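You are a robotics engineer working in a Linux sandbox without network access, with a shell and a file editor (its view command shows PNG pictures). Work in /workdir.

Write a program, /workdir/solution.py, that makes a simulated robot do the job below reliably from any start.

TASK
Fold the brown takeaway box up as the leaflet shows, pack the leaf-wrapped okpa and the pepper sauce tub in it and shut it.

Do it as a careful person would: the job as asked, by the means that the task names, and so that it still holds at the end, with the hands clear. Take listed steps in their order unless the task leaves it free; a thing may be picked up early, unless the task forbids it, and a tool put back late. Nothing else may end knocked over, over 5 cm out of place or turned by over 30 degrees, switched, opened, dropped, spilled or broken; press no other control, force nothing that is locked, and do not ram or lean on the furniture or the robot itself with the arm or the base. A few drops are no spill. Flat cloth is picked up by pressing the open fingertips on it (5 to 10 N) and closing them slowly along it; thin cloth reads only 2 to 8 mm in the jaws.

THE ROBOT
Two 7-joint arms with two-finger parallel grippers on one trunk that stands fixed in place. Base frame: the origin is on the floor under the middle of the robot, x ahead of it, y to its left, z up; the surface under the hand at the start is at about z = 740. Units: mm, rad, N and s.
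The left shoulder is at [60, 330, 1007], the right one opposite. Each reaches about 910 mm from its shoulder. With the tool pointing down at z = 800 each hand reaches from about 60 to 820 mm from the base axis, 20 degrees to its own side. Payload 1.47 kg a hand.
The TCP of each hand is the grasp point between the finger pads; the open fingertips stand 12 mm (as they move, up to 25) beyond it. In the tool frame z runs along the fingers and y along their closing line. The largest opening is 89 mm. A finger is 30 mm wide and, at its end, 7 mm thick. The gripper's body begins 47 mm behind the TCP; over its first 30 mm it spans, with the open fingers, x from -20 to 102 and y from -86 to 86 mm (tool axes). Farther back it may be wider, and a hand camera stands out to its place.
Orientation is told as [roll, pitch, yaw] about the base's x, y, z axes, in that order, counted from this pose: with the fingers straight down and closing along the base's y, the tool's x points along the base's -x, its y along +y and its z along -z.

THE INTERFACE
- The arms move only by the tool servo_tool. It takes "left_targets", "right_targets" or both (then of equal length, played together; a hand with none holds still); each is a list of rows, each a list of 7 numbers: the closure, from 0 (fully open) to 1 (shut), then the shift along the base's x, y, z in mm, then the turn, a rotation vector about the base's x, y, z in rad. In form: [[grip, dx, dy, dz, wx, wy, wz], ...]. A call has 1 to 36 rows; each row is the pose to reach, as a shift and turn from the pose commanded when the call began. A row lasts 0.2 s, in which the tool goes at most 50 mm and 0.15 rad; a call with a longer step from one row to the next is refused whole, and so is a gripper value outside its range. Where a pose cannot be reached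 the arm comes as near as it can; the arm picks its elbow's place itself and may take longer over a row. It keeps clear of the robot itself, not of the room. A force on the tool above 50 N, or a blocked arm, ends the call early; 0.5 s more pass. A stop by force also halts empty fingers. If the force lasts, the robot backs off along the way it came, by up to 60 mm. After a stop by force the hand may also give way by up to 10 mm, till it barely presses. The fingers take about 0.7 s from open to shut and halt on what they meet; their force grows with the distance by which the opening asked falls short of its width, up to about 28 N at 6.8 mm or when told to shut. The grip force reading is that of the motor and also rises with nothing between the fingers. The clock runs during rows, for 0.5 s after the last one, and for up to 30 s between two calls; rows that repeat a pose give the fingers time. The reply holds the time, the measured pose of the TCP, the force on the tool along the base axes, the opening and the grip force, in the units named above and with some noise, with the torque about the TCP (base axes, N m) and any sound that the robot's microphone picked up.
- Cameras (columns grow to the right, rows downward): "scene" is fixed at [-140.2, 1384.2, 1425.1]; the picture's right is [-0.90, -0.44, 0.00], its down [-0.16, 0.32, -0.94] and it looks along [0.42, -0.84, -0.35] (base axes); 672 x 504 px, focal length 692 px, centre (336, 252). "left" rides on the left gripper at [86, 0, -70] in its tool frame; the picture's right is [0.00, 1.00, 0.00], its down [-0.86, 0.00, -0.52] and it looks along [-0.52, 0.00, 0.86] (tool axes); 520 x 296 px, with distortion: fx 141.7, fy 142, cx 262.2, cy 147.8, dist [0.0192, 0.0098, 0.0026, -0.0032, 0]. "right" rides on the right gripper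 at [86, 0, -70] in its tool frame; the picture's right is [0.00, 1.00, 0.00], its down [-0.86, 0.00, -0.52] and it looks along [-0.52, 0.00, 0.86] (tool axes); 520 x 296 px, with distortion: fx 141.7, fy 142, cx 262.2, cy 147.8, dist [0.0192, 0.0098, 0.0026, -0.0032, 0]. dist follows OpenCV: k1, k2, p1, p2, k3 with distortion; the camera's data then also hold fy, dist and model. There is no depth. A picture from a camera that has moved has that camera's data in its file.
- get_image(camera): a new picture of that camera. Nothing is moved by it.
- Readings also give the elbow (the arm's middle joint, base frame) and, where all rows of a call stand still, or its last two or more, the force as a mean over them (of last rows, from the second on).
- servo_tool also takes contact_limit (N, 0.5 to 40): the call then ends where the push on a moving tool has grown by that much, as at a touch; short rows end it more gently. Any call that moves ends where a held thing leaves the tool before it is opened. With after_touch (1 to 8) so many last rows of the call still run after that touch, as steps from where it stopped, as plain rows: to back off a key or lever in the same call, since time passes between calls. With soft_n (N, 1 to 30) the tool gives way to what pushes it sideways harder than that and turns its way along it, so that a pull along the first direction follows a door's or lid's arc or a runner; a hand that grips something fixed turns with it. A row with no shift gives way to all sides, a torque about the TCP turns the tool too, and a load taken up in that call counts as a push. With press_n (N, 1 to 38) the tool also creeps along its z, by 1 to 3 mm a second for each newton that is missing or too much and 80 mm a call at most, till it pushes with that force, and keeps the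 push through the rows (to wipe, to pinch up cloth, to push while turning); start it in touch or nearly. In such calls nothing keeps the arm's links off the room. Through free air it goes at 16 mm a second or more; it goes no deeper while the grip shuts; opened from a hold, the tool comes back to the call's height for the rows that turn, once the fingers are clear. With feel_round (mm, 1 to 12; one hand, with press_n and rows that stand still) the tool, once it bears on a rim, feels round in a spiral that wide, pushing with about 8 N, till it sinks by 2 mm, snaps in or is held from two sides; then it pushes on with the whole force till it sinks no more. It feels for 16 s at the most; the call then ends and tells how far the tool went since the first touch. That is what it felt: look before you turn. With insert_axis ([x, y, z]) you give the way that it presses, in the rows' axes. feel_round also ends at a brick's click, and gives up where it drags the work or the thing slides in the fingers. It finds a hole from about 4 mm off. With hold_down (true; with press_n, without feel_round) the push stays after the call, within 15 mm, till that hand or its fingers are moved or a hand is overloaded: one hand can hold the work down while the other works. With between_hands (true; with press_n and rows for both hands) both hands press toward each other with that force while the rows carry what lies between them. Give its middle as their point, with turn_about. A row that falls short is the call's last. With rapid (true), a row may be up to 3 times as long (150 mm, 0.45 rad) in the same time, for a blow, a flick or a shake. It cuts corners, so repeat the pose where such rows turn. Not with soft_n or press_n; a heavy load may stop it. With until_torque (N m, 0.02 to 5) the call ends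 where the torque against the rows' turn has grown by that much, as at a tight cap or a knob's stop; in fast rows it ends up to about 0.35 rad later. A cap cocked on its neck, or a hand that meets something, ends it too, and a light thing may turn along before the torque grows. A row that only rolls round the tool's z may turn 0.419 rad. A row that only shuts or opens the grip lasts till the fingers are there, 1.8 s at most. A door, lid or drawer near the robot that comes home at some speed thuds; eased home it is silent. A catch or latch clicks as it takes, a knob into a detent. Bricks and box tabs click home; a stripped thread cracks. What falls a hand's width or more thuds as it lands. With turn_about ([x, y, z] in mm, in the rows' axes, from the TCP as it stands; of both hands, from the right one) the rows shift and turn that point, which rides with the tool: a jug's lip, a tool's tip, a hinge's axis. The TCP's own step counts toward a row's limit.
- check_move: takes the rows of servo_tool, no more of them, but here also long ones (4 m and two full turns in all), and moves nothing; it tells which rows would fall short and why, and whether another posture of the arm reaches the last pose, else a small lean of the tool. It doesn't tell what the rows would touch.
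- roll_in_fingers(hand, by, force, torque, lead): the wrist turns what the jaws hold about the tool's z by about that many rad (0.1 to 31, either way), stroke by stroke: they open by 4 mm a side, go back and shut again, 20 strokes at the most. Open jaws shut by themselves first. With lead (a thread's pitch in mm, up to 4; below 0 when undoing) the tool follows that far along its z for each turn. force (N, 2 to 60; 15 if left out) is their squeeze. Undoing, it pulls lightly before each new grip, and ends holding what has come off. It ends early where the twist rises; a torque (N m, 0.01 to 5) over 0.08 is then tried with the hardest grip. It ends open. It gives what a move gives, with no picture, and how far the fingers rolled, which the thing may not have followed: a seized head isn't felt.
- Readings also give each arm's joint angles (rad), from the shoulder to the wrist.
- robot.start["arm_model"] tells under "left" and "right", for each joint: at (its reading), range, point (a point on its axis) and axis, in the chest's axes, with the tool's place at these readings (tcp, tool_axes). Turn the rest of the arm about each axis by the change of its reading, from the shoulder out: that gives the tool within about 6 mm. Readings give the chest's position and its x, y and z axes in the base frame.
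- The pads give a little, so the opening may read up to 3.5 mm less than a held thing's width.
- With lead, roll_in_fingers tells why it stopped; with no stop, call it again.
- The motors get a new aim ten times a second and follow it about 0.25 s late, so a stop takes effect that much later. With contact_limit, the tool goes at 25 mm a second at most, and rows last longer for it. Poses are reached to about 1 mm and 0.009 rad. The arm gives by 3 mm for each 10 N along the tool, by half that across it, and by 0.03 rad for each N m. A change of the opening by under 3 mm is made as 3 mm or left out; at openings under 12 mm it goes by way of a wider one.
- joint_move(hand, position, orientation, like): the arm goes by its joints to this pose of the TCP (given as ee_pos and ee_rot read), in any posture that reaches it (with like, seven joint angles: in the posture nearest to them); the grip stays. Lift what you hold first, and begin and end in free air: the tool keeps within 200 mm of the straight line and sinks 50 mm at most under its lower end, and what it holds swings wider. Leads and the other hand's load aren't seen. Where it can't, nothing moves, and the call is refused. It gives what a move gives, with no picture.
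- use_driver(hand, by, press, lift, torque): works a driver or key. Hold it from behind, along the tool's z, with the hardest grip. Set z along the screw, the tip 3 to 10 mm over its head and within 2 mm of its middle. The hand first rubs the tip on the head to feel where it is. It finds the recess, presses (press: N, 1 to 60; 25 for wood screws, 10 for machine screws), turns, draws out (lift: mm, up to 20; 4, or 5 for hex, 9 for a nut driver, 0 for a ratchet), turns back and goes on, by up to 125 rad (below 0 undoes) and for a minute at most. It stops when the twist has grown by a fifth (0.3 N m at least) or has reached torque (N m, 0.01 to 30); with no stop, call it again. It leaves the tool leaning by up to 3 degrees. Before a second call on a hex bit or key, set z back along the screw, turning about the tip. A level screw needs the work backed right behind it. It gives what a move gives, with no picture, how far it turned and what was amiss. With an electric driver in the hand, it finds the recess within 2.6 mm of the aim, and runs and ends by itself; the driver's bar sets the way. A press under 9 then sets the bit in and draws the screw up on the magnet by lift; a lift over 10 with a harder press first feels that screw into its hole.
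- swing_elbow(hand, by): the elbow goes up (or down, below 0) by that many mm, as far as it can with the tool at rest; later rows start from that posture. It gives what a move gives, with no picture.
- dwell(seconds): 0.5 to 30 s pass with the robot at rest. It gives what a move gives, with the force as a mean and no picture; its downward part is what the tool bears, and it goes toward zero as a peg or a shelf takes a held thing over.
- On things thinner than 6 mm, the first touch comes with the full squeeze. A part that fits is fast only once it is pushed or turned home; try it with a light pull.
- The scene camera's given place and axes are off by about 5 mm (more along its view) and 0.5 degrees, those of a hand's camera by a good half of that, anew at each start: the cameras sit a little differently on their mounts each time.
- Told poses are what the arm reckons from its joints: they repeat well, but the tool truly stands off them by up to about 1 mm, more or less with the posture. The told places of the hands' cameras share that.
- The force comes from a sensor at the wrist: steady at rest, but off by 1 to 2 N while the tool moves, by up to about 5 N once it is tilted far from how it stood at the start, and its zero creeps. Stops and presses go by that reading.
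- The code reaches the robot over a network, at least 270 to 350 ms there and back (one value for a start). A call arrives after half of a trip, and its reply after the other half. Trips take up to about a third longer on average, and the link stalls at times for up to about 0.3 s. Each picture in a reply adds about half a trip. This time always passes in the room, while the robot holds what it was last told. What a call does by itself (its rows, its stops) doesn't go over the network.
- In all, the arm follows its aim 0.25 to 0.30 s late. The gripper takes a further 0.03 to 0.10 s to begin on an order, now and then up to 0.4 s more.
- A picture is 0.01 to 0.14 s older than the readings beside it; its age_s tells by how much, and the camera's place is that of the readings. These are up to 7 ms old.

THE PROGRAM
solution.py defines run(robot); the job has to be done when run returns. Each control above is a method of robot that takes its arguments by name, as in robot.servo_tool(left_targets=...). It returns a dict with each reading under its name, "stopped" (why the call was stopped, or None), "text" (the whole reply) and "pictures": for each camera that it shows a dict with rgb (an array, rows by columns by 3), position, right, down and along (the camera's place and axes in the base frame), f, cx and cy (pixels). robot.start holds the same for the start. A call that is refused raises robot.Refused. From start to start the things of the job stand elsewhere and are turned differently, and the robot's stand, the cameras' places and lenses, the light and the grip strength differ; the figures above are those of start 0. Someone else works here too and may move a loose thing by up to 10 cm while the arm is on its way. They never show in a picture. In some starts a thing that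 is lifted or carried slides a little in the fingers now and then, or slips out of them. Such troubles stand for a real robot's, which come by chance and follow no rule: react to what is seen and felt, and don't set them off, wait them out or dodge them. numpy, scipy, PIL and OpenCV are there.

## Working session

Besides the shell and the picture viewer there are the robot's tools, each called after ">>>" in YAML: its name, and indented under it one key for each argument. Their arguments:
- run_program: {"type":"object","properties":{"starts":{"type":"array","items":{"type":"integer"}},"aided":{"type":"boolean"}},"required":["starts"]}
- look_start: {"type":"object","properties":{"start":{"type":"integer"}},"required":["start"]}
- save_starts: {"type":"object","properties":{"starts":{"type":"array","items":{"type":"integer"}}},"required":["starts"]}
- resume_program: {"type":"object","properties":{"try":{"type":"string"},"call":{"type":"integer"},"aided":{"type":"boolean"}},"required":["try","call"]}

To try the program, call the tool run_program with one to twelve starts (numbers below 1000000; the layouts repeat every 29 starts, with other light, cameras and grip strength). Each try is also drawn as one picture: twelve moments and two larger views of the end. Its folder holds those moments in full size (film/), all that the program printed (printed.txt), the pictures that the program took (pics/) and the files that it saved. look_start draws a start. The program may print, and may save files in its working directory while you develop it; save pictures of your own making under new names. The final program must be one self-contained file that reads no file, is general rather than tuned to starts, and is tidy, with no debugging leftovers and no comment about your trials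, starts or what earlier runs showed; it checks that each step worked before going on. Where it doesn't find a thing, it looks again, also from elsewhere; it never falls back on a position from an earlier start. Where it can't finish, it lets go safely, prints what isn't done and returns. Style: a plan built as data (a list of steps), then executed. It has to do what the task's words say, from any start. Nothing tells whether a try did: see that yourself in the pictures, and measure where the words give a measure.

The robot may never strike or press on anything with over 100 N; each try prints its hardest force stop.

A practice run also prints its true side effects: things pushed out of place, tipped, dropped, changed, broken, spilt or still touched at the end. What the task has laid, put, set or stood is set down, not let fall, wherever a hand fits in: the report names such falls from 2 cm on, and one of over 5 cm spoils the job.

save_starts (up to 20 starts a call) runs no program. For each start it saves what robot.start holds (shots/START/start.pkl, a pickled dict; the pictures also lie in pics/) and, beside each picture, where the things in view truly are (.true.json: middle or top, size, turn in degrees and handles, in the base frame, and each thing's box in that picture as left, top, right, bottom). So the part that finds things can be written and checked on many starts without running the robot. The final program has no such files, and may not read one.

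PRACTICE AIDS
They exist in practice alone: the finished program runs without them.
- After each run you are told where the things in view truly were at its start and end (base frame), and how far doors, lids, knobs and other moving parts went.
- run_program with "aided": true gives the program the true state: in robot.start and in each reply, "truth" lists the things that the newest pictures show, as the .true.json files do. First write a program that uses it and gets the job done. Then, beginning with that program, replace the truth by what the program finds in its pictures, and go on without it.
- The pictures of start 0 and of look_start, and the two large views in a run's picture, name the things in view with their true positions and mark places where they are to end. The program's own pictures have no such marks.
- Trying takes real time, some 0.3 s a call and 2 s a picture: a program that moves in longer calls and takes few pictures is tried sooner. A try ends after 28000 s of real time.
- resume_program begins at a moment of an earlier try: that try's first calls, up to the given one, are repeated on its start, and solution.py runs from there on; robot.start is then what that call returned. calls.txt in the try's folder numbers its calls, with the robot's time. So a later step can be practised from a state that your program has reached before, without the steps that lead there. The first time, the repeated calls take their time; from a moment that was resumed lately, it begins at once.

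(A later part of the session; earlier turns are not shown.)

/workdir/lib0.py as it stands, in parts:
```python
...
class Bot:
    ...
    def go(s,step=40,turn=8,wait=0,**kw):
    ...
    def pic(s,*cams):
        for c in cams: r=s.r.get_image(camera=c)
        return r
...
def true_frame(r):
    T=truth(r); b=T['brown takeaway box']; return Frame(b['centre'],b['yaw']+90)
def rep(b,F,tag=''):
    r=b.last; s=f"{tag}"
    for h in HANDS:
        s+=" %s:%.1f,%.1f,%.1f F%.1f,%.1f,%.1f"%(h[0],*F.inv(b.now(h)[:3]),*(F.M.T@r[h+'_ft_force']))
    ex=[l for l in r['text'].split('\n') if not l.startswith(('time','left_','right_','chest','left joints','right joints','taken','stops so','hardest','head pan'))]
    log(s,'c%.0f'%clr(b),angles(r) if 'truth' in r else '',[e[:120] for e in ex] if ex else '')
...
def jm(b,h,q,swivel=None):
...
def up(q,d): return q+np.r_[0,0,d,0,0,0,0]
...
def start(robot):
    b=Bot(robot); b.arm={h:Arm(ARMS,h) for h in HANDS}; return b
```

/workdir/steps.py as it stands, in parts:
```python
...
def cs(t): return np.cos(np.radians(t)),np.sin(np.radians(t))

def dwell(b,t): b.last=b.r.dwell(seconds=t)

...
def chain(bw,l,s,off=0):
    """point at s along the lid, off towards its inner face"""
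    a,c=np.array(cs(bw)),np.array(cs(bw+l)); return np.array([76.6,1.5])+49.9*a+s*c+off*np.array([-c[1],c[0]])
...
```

```bash
cd /workdir; ./M | grep -v -E '^ (down|back|out)'; tail -1 runs/041_start20/calls.txt
```

```text
/workdir/runs/041_start20/
start l:259.7,1.2,161.8 F0.1,-0.2,0.0 r:201.3,54.1,4.2 F-12.6,4.8,31.0 c67 LF=74 box=452,119,742,-5,t0 
 up l:204.5,-91.0,24.3 F0.3,-0.4,0.1 r:202.5,54.3,4.2 F-9.5,4.2,29.7 c73 LF=74 RLW=5 box=452,120,742,-5,t0 
pass 1 lost
 arc52 l:205.3,-94.1,30.3 F1.2,-9.1,3.7 r:202.7,54.3,4.2 F-9.1,4.0,29.5 c74 LF=74 RLW=48 box=452,121,742,-5,t0 
 over l:205.3,-54.2,43.1 F0.9,-2.2,2.9 r:203.1,54.3,4.3 F-7.9,3.6,29.0 c63 LF=74 RLW=116 box=452,121,742,-5,t0 
 off l:205.0,-82.6,31.2 F0.9,-0.0,0.6 r:203.1,54.2,4.3 F-7.7,3.4,29.1 c62 LF=74 RLW=68 box=452,121,742,-5,t0 
rwing l:207.4,-83.7,160.1 F0.3,0.1,-0.1 r:197.9,56.1,106.6 F0.3,0.4,-0.3 c69 LF=74 RLW=68 box=451,117,742,-5,t0 
hold l:253.6,154.2,170.3 F0.4,-0.4,0.1 r:199.6,-45.2,3.9 F-10.4,7.5,30.5 c140 LF=74 RLW=68 box=456,123,742,-5,t0 
 up l:204.7,89.6,24.7 F0.3,0.1,-0.1 r:201.7,-49.0,3.8 F-3.1,1.7,28.8 c23 LLW=6 LF=74 RLW=68 box=460,124,742,-5,t0 
pass 1 lost
 arc52 l:205.0,94.2,22.9 F0.7,11.6,1.9 r:201.8,-49.0,3.7 F-2.7,1.4,28.6 c22 LLW=32 LF=74 RLW=68 box=460,124,742,-5,t0 
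 over l:204.5,53.6,40.1 F0.2,2.8,0.6 r:202.0,-49.5,3.7 F-3.2,1.8,29.7 c23 LLW=107 LF=74 RLW=68 box=461,124,742,-5,t0 
 off l:205.0,82.3,31.2 F0.0,-0.4,-0.3 r:202.1,-49.8,4.0 F-3.1,1.8,29.8 c22 LLW=62 LF=74 RLW=68 box=461,124,742,-5,t0 
lwing l:210.8,79.1,160.8 F0.3,0.1,0.0 r:197.0,-43.2,100.8 F0.3,0.5,-0.2 c29 LLW=62 LF=74 RLW=68 box=456,119,742,-4,t0 
pinch l:259.9,148.5,169.6 F0.6,-0.3,-0.3 r:-73.5,-0.9,21.7 F0.5,0.6,-0.1 c268 IW=94 LLW=62 LF=74 RLW=68 box=455,119,742,-4,t0 
wing l:214.1,92.4,15.9 F0.1,0.5,4.6 r:-73.1,-1.5,21.7 F1.5,-1.9,1.7 c244 IW=94 LLW=70 LF=74 RLW=68 box=455,120,742,-4,t0 
bw l:123.8,93.9,130.4 F2.2,1.9,-0.1 r:-73.9,-2.0,22.6 F-1.9,-1.1,5.0 c70 BW=57 IW=94 LLW=71 L=8 LF=74 RLW=68 box=455,118,743,-3,t1 
off l:127.7,121.5,220.3 F0.2,-0.5,0.2 r:-73.2,-1.0,21.6 F0.7,0.3,0.6 c143 BW=24 IW=95 LLW=62 LF=74 RLW=68 box=455,119,742,-4,t0 
226 598.4 s servo_tool
```

```bash
cd /workdir; cat >> steps.py <<'E'
def lid_push(F,bw,l,lean,gap=0,s=72,off=-2,yaw=90):
    """front fingertip's pad edge on the lid's outer face"""
    u,w=chain(bw,l,s,off); c,n=cs(lean); return F(u+gap/2*c,0,w-gap/2*n,yaw=yaw,lean=(lean,0),gap=gap)
def lid_vee(F,l,s=72,off=-2,back=(78.5,40),yaw=90):
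    a=chain(90,l,s,off); d=np.array(back)-a; m=a+d/2
    return F(m[0],0,m[1],yaw=yaw,lean=(-np.degrees(np.arctan2(d[1],d[0])),0),gap=np.hypot(*d))
def flap_pt(l,phi,r,off=1.5):
    d=np.array(cs(90+l+phi)); return chain(90,l,143.2)+r*d+off*np.array([d[1],-d[0]])
E
cat > e.py <<'E'
def run(robot):
    b=start(robot); F=true_frame(b.last); rep(b,F,'start')
    q=b.q['right'].copy(); q[6]=30; b.go(right=q,wait=3); b.go(right=up(q,70)); F=true_frame(b.last)
    def V(u,w,lean,gap):
        c,s=cs(lean); return F(u-gap/2*c,0,w-gap/2*s,yaw=-90,lean=(-lean,0),gap=gap)
    b.go(right=[V(-71,90,35,14),V(-71,55,35,14)],wait=3); b.go(right=V(-70,47,35,14),step=3,wait=2); F=true_frame(b.last); rep(b,F,'hold')
    jm(b,'left',F(330,0,200,yaw=90,lean=(50,0))); b.go(left=[F(310,0,70,yaw=90,lean=(65,0)),F(270,0,35,yaw=90,lean=(68,0)),lid_push(F,22,0,68,0,115,-6)],step=15); rep(b,F,'under')
    for bw,l,lean,s,gap in [(35,3,62,100,0),(50,5,55,85,0),(65,6,50,72,0),(80,8,45,72,0),(88,15,40,72,0),(90,30,40,72,30),(90,45,38,72,70)]:
        b.go(left=lid_push(F,bw,l,lean,gap,s,-4),step=10,turn=4,wait=1); rep(b,F,f'{bw},{l}')
    for l in (58,66):
        b.go(left=lid_vee(F,l),step=5,turn=4,wait=2); rep(b,F,f'vee{l}')
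    b.pic('right')
    R=lambda p,d=0: F(p[0]+d,0,p[1],yaw=-90,lean=(-55,0))
    b.go(right=[V(-80,62,45,14),R((-105,75)),R(flap_pt(66,74,22),-12)],step=8,wait=2); rep(b,F,'ready')
    for phi,d in ((85,0),(95,2),(104,5),(106,9)):
        b.go(right=R(flap_pt(66,phi,22),d-2),step=3,wait=2); rep(b,F,f'phi{phi}')
    for l in (70,74,77):
        b.go(right=R(flap_pt(l,104,20),6),left=lid_vee(F,l+1),step=3,wait=2); rep(b,F,f'both{l}')
    b.go(right=[R((-85,72)),R((-190,130))],step=10,wait=1); rep(b,F,'free')
    for l in (82,86,90,93):
        b.go(left=lid_vee(F,l),step=3,wait=2); rep(b,F,f'vee{l}')
    dwell(b,9); rep(b,F,'dwell'); q=b.q['left'].copy()
    for d in (6,15,60):
        b.go(left=up(q,d),step=5,wait=3); rep(b,F,f'up{d}')
    dwell(b,15); b.pic('left'); rep(b,F,'dwell')
E
./B
```

```text
(no output)
```

>>> resume_program:
  try: "041_start20"
  call: 226
  aided: true

```text
start 20: the program ran to its end; ended at 695 s after 37 calls; force stops 0; side effects: order box lid is still touched; picture: runs/042_start20/film.png
truly, at the start (base frame, mm): brown takeaway box middle [411.0, 222.0, 741.0], turned -59.0 degrees; leaf-wrapped okpa middle [367.0, -87.0, 765.0], turned -25.0 degrees; brown takeaway box inside top [412.0, 223.0, 743.0], turned -59.0 degrees; pepper sauce tub middle [326.0, -164.0, 764.0], turned -28.0 degrees; serving board middle [347.0, -124.0, 744.0], turned -28.0 degrees; brown takeaway box right front ear middle [383.0, 69.0, 741.0], turned to -0.0 degrees (shut 90.0, open 0.0); box leaflet middle [703.0, -167.0, 873.0], turned -86.0 degrees; brown takeaway box right side middle [471.0, 122.0, 741.0], turned to 0.0 degrees (shut 90.0, open 0.0); brown takeaway box front wall middle [323.0, 170.0, 741.0],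 turned to -0.0 degrees (shut 90.0, open 0.0); brown takeaway box back wall middle [498.0, 275.0, 741.0], turned to -0.0 degrees (shut 90.0, open 0.0); brown takeaway box left side middle [350.0, 322.0, 741.0], turned to 0.0 degrees (shut 90.0, open 0.0); brown takeaway box wall top middle [299.0, 155.0, 741.0], turned to -0.0 degrees (shut 90.0, open 0.0); brown takeaway box left front ear middle [263.0, 269.0, 741.0], turned to -0.0 degrees (shut 90.0, open 0.0); brown takeaway box left back ear middle [437.0, 374.0, 741.0], turned to 0.0 degrees (shut 90.0, open 0.0); brown takeaway box inner wall middle [275.0, 140.0, 741.0], turned to -0.0 degrees (shut 90.0, open 0.0); brown takeaway box right back ear middle [557.0, 175.0, 741.0], turned to 0.0 degrees (shut 90.0, open 0.0)
truly, at the end (base frame, mm): brown takeaway box middle [458.0, 31.0, 760.0], turned -12.0 degrees; leaf-wrapped okpa middle [366.0, -88.0, 765.0], turned -25.0 degrees; brown takeaway box inside top [458.0, 33.0, 762.0], turned -12.0 degrees; pepper sauce tub middle [326.0, -165.0, 764.0], turned -28.0 degrees; brown takeaway box back wall middle [474.0, 108.0, 804.0], turned to 66.4 degrees (shut 90.0, open 0.0); brown takeaway box left back ear middle [408.0, 108.0, 803.0], turned to 89.3 degrees (shut 90.0, open 0.0); brown takeaway box lid middle [471.0, 94.0, 898.0], turned to 24.4 degrees (shut 90.0, open 0.0); brown takeaway box left side middle [367.0, 44.0, 785.0], turned to 89.0 degrees (shut 90.0, open 0.0); brown takeaway box wall top middle [441.0, -50.0, 791.0], turned to 84.2 degrees (shut 90.0, open 0.0); brown takeaway box inner wall middle [443.0, -41.0, 768.0], turned to 94.9 degrees (shut 90.0, open 0.0); brown takeaway box left lid wing middle [373.0, 97.0, 896.0], turned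 to 60.6 degrees (shut 90.0, open 0.0); brown takeaway box front wall middle [442.0, -48.0, 766.0], turned to 89.4 degrees (shut 90.0, open 0.0); brown takeaway box right side middle [547.0, 7.0, 785.0], turned to 89.0 degrees (shut 90.0, open 0.0); brown takeaway box right lid wing middle [562.0, 58.0, 896.0], turned to 61.0 degrees (shut 90.0, open 0.0); brown takeaway box lid flap middle [463.0, 56.0, 967.0], turned to 73.1 degrees (shut 90.0, open 0.0); serving board middle [347.0, -125.0, 744.0], turned -28.0 degrees
truly, parts that move: brown takeaway box right front ear turns from 90 (shut) to 0 (open) degrees: -0 at the start, -0 to 90.1 on the way, 89.6 at the end; brown takeaway box right side turns from 90 (shut) to 0 (open) degrees: 0 at the start, 0 to 89.1 on the way, 89 at the end; brown takeaway box front wall turns from 90 (shut) to 0 (open) degrees: -0 at the start, -0 to 90.5 on the way, 89.4 at the end; brown takeaway box back wall turns from 90 (shut) to 0 (open) degrees: -0 at the start, -0.2 to 90.6 on the way, 66.4 at the end; brown takeaway box left side turns from 90 (shut) to 0 (open) degrees: 0 at the start, 0 to 89.1 on the way, 89 at the end; brown takeaway box wall top turns from 90 (shut) to 0 (open) degrees: -0 at the start, -0 to 86.6 on the way, 84.2 at the end; brown takeaway box left front ear turns from 90 (shut) to 0 (open) degrees: -0 at the start, -0 to -0 on the way, -0 at the end; brown takeaway box left back ear turns from 90 (shut) to 0 (open) degrees: 0 at the start, 0 to 93.6 on the way, 89.3 at the end
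```

```bash
cd /workdir; ./M | sed -E 's/ (IW|WT)=[0-9]*//g'
```

```text
/workdir/runs/042_start20/
start l:127.6,121.5,220.1 F0.2,-0.5,0.2 r:-73.2,-1.0,21.5 F0.7,0.3,0.6 c143 BW=24 LLW=62 LF=74 box=455,119,742,-4,t0 
hold l:127.5,122.5,220.2 F0.5,-0.1,0.1 r:-74.7,0.5,47.7 F-1.9,2.9,9.5 c222 BW=24 LLW=62 LF=74 box=456,119,741,-4,t0 
under l:231.8,0.6,57.4 F0.7,0.3,0.1 r:-74.6,0.3,47.5 F-0.1,1.3,9.4 c291 BW=25 LLW=62 LF=74 RLW=68 box=456,120,741,-4,t0 
35,3 l:198.6,0.6,88.3 F0.4,0.0,-0.2 r:-74.6,0.2,47.5 F-0.6,1.8,10.0 c259 BW=39 LLW=62 L=2 LF=74 RLW=68 box=456,120,741,-4,t0 
50,5 l:160.5,0.7,107.1 F0.7,-0.4,-0.1 r:-74.7,0.2,47.5 F-0.5,1.8,9.8 c223 BW=52 LLW=62 L=6 LF=74 RLW=68 box=456,120,742,-4,t0 
65,6 l:124.5,0.8,113.4 F1.3,-0.0,0.0 r:-74.6,0.2,47.5 F-0.8,1.3,9.9 c186 BW=66 LLW=62 L=7 LF=74 RLW=68 box=456,120,742,-4,t0 
80,8 l:92.0,0.8,122.5 F1.6,-0.3,0.0 r:-74.9,0.1,47.5 F-1.3,1.3,9.9 c153 BW=81 LLW=62 L=7 LF=74 RLW=68 box=456,120,742,-4,t0 
88,15 l:66.8,0.1,122.4 F1.5,-0.7,0.2 r:-74.8,0.0,47.5 F-1.6,1.7,10.8 c127 BW=90 LLW=62 L=11 LF=74 RLW=68 box=456,120,742,-4,t0 
90,30 l:55.9,0.1,106.3 F1.9,0.1,1.2 r:-74.9,-0.1,47.5 F-1.2,1.4,9.6 c105 BW=90 LLW=62 L=29 LF=74 RLW=68 box=456,120,742,-4,t0 
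90,45 l:57.0,-0.1,85.3 F4.3,0.0,5.7 r:-74.7,-0.1,47.5 F-0.4,1.4,9.4 c89 BW=90 LLW=62 L=42 LF=74 RLW=67 box=456,120,741,-4,t0 
vee58 l:49.7,-0.6,67.0 F3.3,-2.0,4.2 r:-74.8,-0.1,47.5 F-0.8,1.6,9.9 c80 BW=91 LBE=94 LLW=61 L=42 LF=74 RLW=63 box=456,120,741,-4,t0 
vee66 l:48.0,-0.5,63.8 F5.3,0.1,5.4 r:-74.8,0.1,47.4 F-0.7,1.4,9.6 c74 BW=91 LBE=94 LLW=61 L=42 LF=74 RLW=62 box=456,120,741,-4,t0 
(held stop) 4
stopped: stopped in row 4 (right hand): the arm was blocked (forearm on something outside); the commanded pose is now the measured one
ready l:45.2,-0.4,61.9 F1.0,-0.7,0.5 r:-83.8,1.8,67.2 F0.4,-0.2,0.0 c84 BW=76 LLW=61 L=27 LF=74 box=452,44,742,-5,t1 ['the right forearm leant on something, up to 33 N', 'stopped in row 4 (right hand
phi85 l:46.5,-0.1,61.7 F0.7,-0.4,0.3 r:-63.7,3.1,93.2 F0.7,0.1,-0.1 c66 BW=75 LLW=61 L=27 LF=74 RLW=61 box=453,43,742,-6,t0 ['the right forearm leant on something, up to 43 N']
phi95 l:45.4,-0.5,61.8 F1.2,-0.6,0.4 r:-63.0,0.1,89.6 F0.3,0.0,0.0 c62 BW=75 LLW=61 L=27 LF=74 RLW=61 box=453,43,742,-6,t0 ['the right forearm leant on something, up to 43 N']
phi104 l:45.4,-0.5,61.8 F1.3,-0.6,0.5 r:-56.6,-0.2,88.4 F0.5,0.0,-0.1 c55 BW=75 LLW=61 L=27 LF=74 RLW=61 box=453,43,742,-6,t0 
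phi106 l:45.4,-0.5,61.8 F1.4,-1.0,0.6 r:-51.6,-0.3,88.3 F0.3,0.2,0.1 c51 BW=75 LLW=61 L=27 LF=74 RLW=61 box=453,42,742,-6,t0 
both70 l:43.7,-0.3,60.2 F1.2,-0.8,0.5 r:-55.2,0.1,80.4 F0.4,0.0,0.1 c52 BW=78 LLW=61 L=27 LF=74 RLW=61 box=453,42,741,-6,t0 
both74 l:43.1,-0.4,57.5 F1.1,-0.4,0.7 r:-56.9,0.7,70.7 F0.7,0.2,-0.1 c51 BW=80 LLW=61 L=27 LF=74 RLW=61 box=454,41,741,-7,t0 
both77 l:43.0,-0.7,56.0 F1.0,-0.6,0.6 r:-58.1,0.2,63.9 F0.2,-0.2,0.0 c52 BW=81 LLW=61 L=27 LF=74 box=454,40,742,-7,t0 
stopped: stopped in row 4 (right hand): the arm was blocked (forearm on something outside); the commanded pose is now the measured one
free l:43.1,-0.7,56.0 F0.9,-0.6,0.1 r:-50.6,10.1,72.5 F0.6,-0.2,-0.2 c45 BW=81 LLW=61 L=27 LF=74 RLW=61 box=455,40,742,-8,t0 ['the right forearm leant on something, up to 49 N', 'stopped in row 4 (right han
vee82 l:43.2,-0.9,54.6 F1.0,-0.7,0.5 r:-50.8,10.0,72.5 F0.4,-0.1,-0.3 c43 BW=83 LLW=61 L=27 LF=74 RLW=61 box=455,39,741,-8,t0 
vee86 l:41.9,-1.0,50.3 F1.4,-0.6,0.6 r:-50.6,10.1,72.5 F0.5,-0.1,0.0 c39 BW=86 LLW=61 L=27 LF=74 RLW=61 box=455,39,741,-8,t0 
vee90 l:42.5,-1.1,48.3 F1.2,-1.1,2.2 r:-50.7,10.0,72.5 F0.5,-0.2,-0.3 c36 BW=88 LLW=61 L=27 LF=74 RLW=61 box=455,39,741,-8,t0 
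vee93 l:42.3,-0.9,47.1 F2.0,0.1,2.0 r:-50.7,10.0,72.5 F0.5,-0.1,-0.2 c30 BW=90 LLW=61 L=25 LF=73 RLW=61 box=455,38,741,-8,t0 
dwell l:42.2,-1.1,47.1 F1.5,-0.3,1.6 r:-50.7,10.0,72.5 F0.4,-0.1,-0.2 c30 BW=90 LLW=61 L=25 LF=73 RLW=61 box=455,38,741,-9,t0 
up6 l:41.9,-1.4,52.6 F1.8,-1.2,0.2 r:-50.6,10.1,72.5 F0.3,0.0,0.0 c34 BW=87 LLW=61 L=25 LF=73 RLW=61 box=456,36,743,-9,t1 
up15 l:42.3,-1.2,61.2 F1.3,-1.1,0.0 r:-50.6,10.1,72.5 F0.3,0.0,0.0 c38 BW=83 LLW=61 L=25 LF=73 RLW=61 box=456,36,747,-10,t4 
up60 l:41.8,-0.4,106.9 F0.2,-0.6,-0.1 r:-50.6,10.1,72.5 F0.5,0.2,0.2 c52 BW=66 LLW=61 L=24 RLW=61 box=458,32,760,-12,t14 
dwell l:41.7,-0.5,106.8 F0.0,-0.4,-0.1 r:-50.6,10.1,72.5 F0.4,0.3,0.2 c52 BW=66 LLW=61 L=24 RLW=61 box=458,31,760,-12,t14 
```

```bash
cd /workdir; ls; cat lib0.py
```

```text
B
L
M
__pycache__
e.py
kin.py
lay.py
lib0.py
mont.py
pics
rect.py
runs
shots
solution.py
start0
steps.py
t.py
v
import numpy as np, json, pickle
from scipy.spatial.transform import Rotation as Rot
from PIL import Image
R0=np.diag([-1.,1.,-1.]); X,Y,Z=np.eye(3); HANDS=('left','right')
def rpy2R(r): return Rot.from_euler('xyz',r).as_matrix()@R0
def rot(axis,deg):
    a=np.array(axis,float); return Rot.from_rotvec(a/np.linalg.norm(a)*np.radians(deg)).as_matrix()
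def log(*a):
    with open('log.txt','a') as f: print(*a,file=f)
_A=np.linspace(0,0.9,91); _GAP=2*(35+35.465*np.cos(_A)-42.039*np.sin(_A)-26)
def tiplen(gap):
    a=np.interp(-gap,-_GAP,_A); return 35.465*np.sin(a)+42.039*np.cos(a)-29.9
# pose vector: tip x,y,z, yaw, lean x, lean y (deg, way the top leans), gap
def axes(q): return Rot.from_rotvec(np.radians([-q[5],q[4],0])).as_matrix()@rot(Z,q[3])@R0
def tcp(q): return q[:3]-axes(q)[:,2]*tiplen(q[6])
def measured(r,h,near):
    R=rpy2R(r[h+'_ee_rot']); up=-R[:,2]; t=np.arccos(np.clip(up[2],-1,1)); lean=np.degrees(t)*up[:2]/max(np.linalg.norm(up[:2]),1e-9)
    M=Rot.from_rotvec(np.radians([lean[1],-lean[0],0])).as_matrix()@R@R0; yaw=np.degrees(np.arctan2(M[1,0],M[0,0]))
    yaw=near+(yaw-near+180)%360-180; gap=r[h+'_finger_gap']
    return np.array([*(np.array(r[h+'_ee_pos'])-up*tiplen(gap)),yaw,*lean,gap])
class Bot:
    def __init__(s,robot):
        s.r=robot; s.last=robot.start; s.q={}
        for h in HANDS:
            j=s.last[h+'_joint angles']; sg=1 if h=='left' else -1
            p=s.last[h+'_ee_pos']; s.q[h]=measured(s.last,h,np.degrees(np.arctan2(p[1]-330*sg,p[0]-60)+sg*(j[6]+2.8)))
            if s.q[h][6]<1.5: s.q[h][6]=0
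    def now(s,h): return measured(s.last,h,s.q[h][3])
    def go(s,step=40,turn=8,wait=0,**kw):
        way={h:np.atleast_2d(kw.pop(h)) for h in HANDS if h in kw}
        n=max(len(w) for w in way.values()); rows={h:[] for h in way}; cur={h:s.q[h] for h in way}
        for i in range(n):
            nx={h:w[min(i,len(w)-1)] for h,w in way.items()}
            m=1
            for h in way:
                d=nx[h]-cur[h]; m=max(m,np.linalg.norm(d[:3])/step,np.hypot(d[3],np.linalg.norm(d[4:6]))/min(turn,7.5))
            m=int(np.ceil(m))
            for h in way: rows[h]+=[cur[h]+(nx[h]-cur[h])*k/m for k in range(1,m+1)]
            cur=nx
        for h in way: rows[h]+=[rows[h][-1]]*wait
        N=len(next(iter(rows.values())))
        for a in range(0,N,36):
            args={h+'_targets':[[float(np.clip(1-q[6]/89,0,1)),*map(float,tcp(q)-tcp(s.q[h])),*map(float,Rot.from_matrix(axes(q)@axes(s.q[h]).T).as_rotvec())] for q in rows[h][a:a+36]] for h in way}
            s.last=s.r.servo_tool(**args,**kw); before=dict(s.q)
            for h in way: s.q[h]=rows[h][a:a+36][-1]
            st=s.last['stopped']
            if st and "row's line" in st:
                k=int(st.split('row ')[1].split()[0])
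                for h in way:
                    path=[before[h]]+rows[h][a:a+36]; m=s.now(h)[:3]; best=None
                    for j in range(max(0,k-4),k):
                        A,B=path[j],path[j+1]; d=(B-A)[:3]; t=np.clip((m-A[:3])@d/max(d@d,1e-9),0,1); q=A+t*(B-A)
                        if best is None or np.linalg.norm(q[:3]-m)<=best[0]: best=(np.linalg.norm(q[:3]-m),q)
                    s.q[h]=best[1]
                break
            if st and 'held thing' in st:
                k=int(st.split('row ')[1].split()[0]); log('(held stop)',k)
                for h in way: s.q[h]=np.r_[s.now(h)[:6],rows[h][a+k-1][6]]
                return s.go(step=step,turn=turn,**{h:rows[h][min(a+k,N-1):] for h in way},wait=wait,**kw)
            if st or 'press_n' in kw:
                if st: log('stopped:',st)
                for h in (HANDS if st and '50 N' in st else way): s.q[h]=np.r_[s.now(h)[:6],s.q[h][6]]
                if st and '50 N' in st: raise SystemExit
                break
            if 'out of reach' in s.last['text']:
                log([l for l in s.last['text'].split('\n') if 'reach' in l]); raise SystemExit
        return s.last
    def pic(s,*cams):
        for c in cams: r=s.r.get_image(camera=c)
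        return r
def truth(r): return {t['name'].replace('brown takeaway box ',''):t for t in r['truth']}
def angles(r):
    T=truth(r); s=' '.join(f"{''.join(w[0] for w in n.split()).upper()}={t['now']:.0f}" for n,t in sorted(T.items()) if abs(t.get('now',0))>1.6)
    b=T.get('brown takeaway box')
    return s+(" box=%d,%d,%d,%d,t%d"%(*b['centre'],b['yaw'],b['tilt']) if b else '')
class Frame:
    def __init__(s,o,psi): s.o=np.array([o[0],o[1],740.]); s.M=rot(Z,psi); s.psi=psi
    def P(s,u,v,w): return s.o+s.M@np.array([u,v,w])
    def inv(s,p): return s.M.T@(np.array(p)-s.o)
    def __call__(s,u,v,w,yaw=0,lean=(0,0),gap=0): return np.array([*s.P(u,v,w),yaw+s.psi,*(s.M[:2,:2]@lean),gap])
def true_frame(r):
    T=truth(r); b=T['brown takeaway box']; return Frame(b['centre'],b['yaw']+90)
def rep(b,F,tag=''):
    r=b.last; s=f"{tag}"
    for h in HANDS:
        s+=" %s:%.1f,%.1f,%.1f F%.1f,%.1f,%.1f"%(h[0],*F.inv(b.now(h)[:3]),*(F.M.T@r[h+'_ft_force']))
    ex=[l for l in r['text'].split('\n') if not l.startswith(('time','left_','right_','chest','left joints','right joints','taken','stops so','hardest','head pan'))]
    log(s,'c%.0f'%clr(b),angles(r) if 'truth' in r else '',[e[:120] for e in ex] if ex else '')
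def side(h): return 1 if h=='left' else -1
def other(h): return 'left' if h=='right' else 'right'
def pad(F,u,v,w,out,lean,gap,yaw):
    """pose whose outer pad's lower edge is at (u,v,w); out = outward direction in the box frame"""
    o=np.array(out,float); t=np.radians(lean); c=np.array([u,v])-o*gap/2*np.cos(t)
    return F(c[0],c[1],w+gap/2*np.sin(t),yaw=yaw,lean=o*lean,gap=gap)
def jm(b,h,q,swivel=None):
    a=b.arm[h]; j=a.ik(q,(30 if h=='left' else 10) if swivel is None else swivel)
    if j is None: log('NO IK',h,q); raise SystemExit
    try: b.last=b.r.joint_move(hand=h,position=tcp(q).tolist(),orientation=Rot.from_matrix(axes(q)@R0).as_euler('xyz').tolist(),like=j.tolist())
    except b.r.Refused as e:
        log('JM refused',h,np.round(b.last[h+'_joint angles'],2),np.round(j,2)); b.go(**{h:q},wait=2); return
    g=b.q[h][6]; b.q[h]=q.copy(); b.q[h][6]=g; b.q[h][:3]=tcp(q)+axes(q)[:,2]*tiplen(g)
    if b.last['stopped']: log('JM stopped',b.last['stopped']); raise SystemExit
    if abs(g-q[6])>1: b.go(**{h:q},wait=3)
def up(q,d): return q+np.r_[0,0,d,0,0,0,0]
def clr(b): return clearance(*[b.arm[h].balls(np.array(b.last[h+'_joint angles']),b.q[h][6]) for h in HANDS])
def start(robot):
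    b=Bot(robot); b.arm={h:Arm(ARMS,h) for h in HANDS}; return b
```

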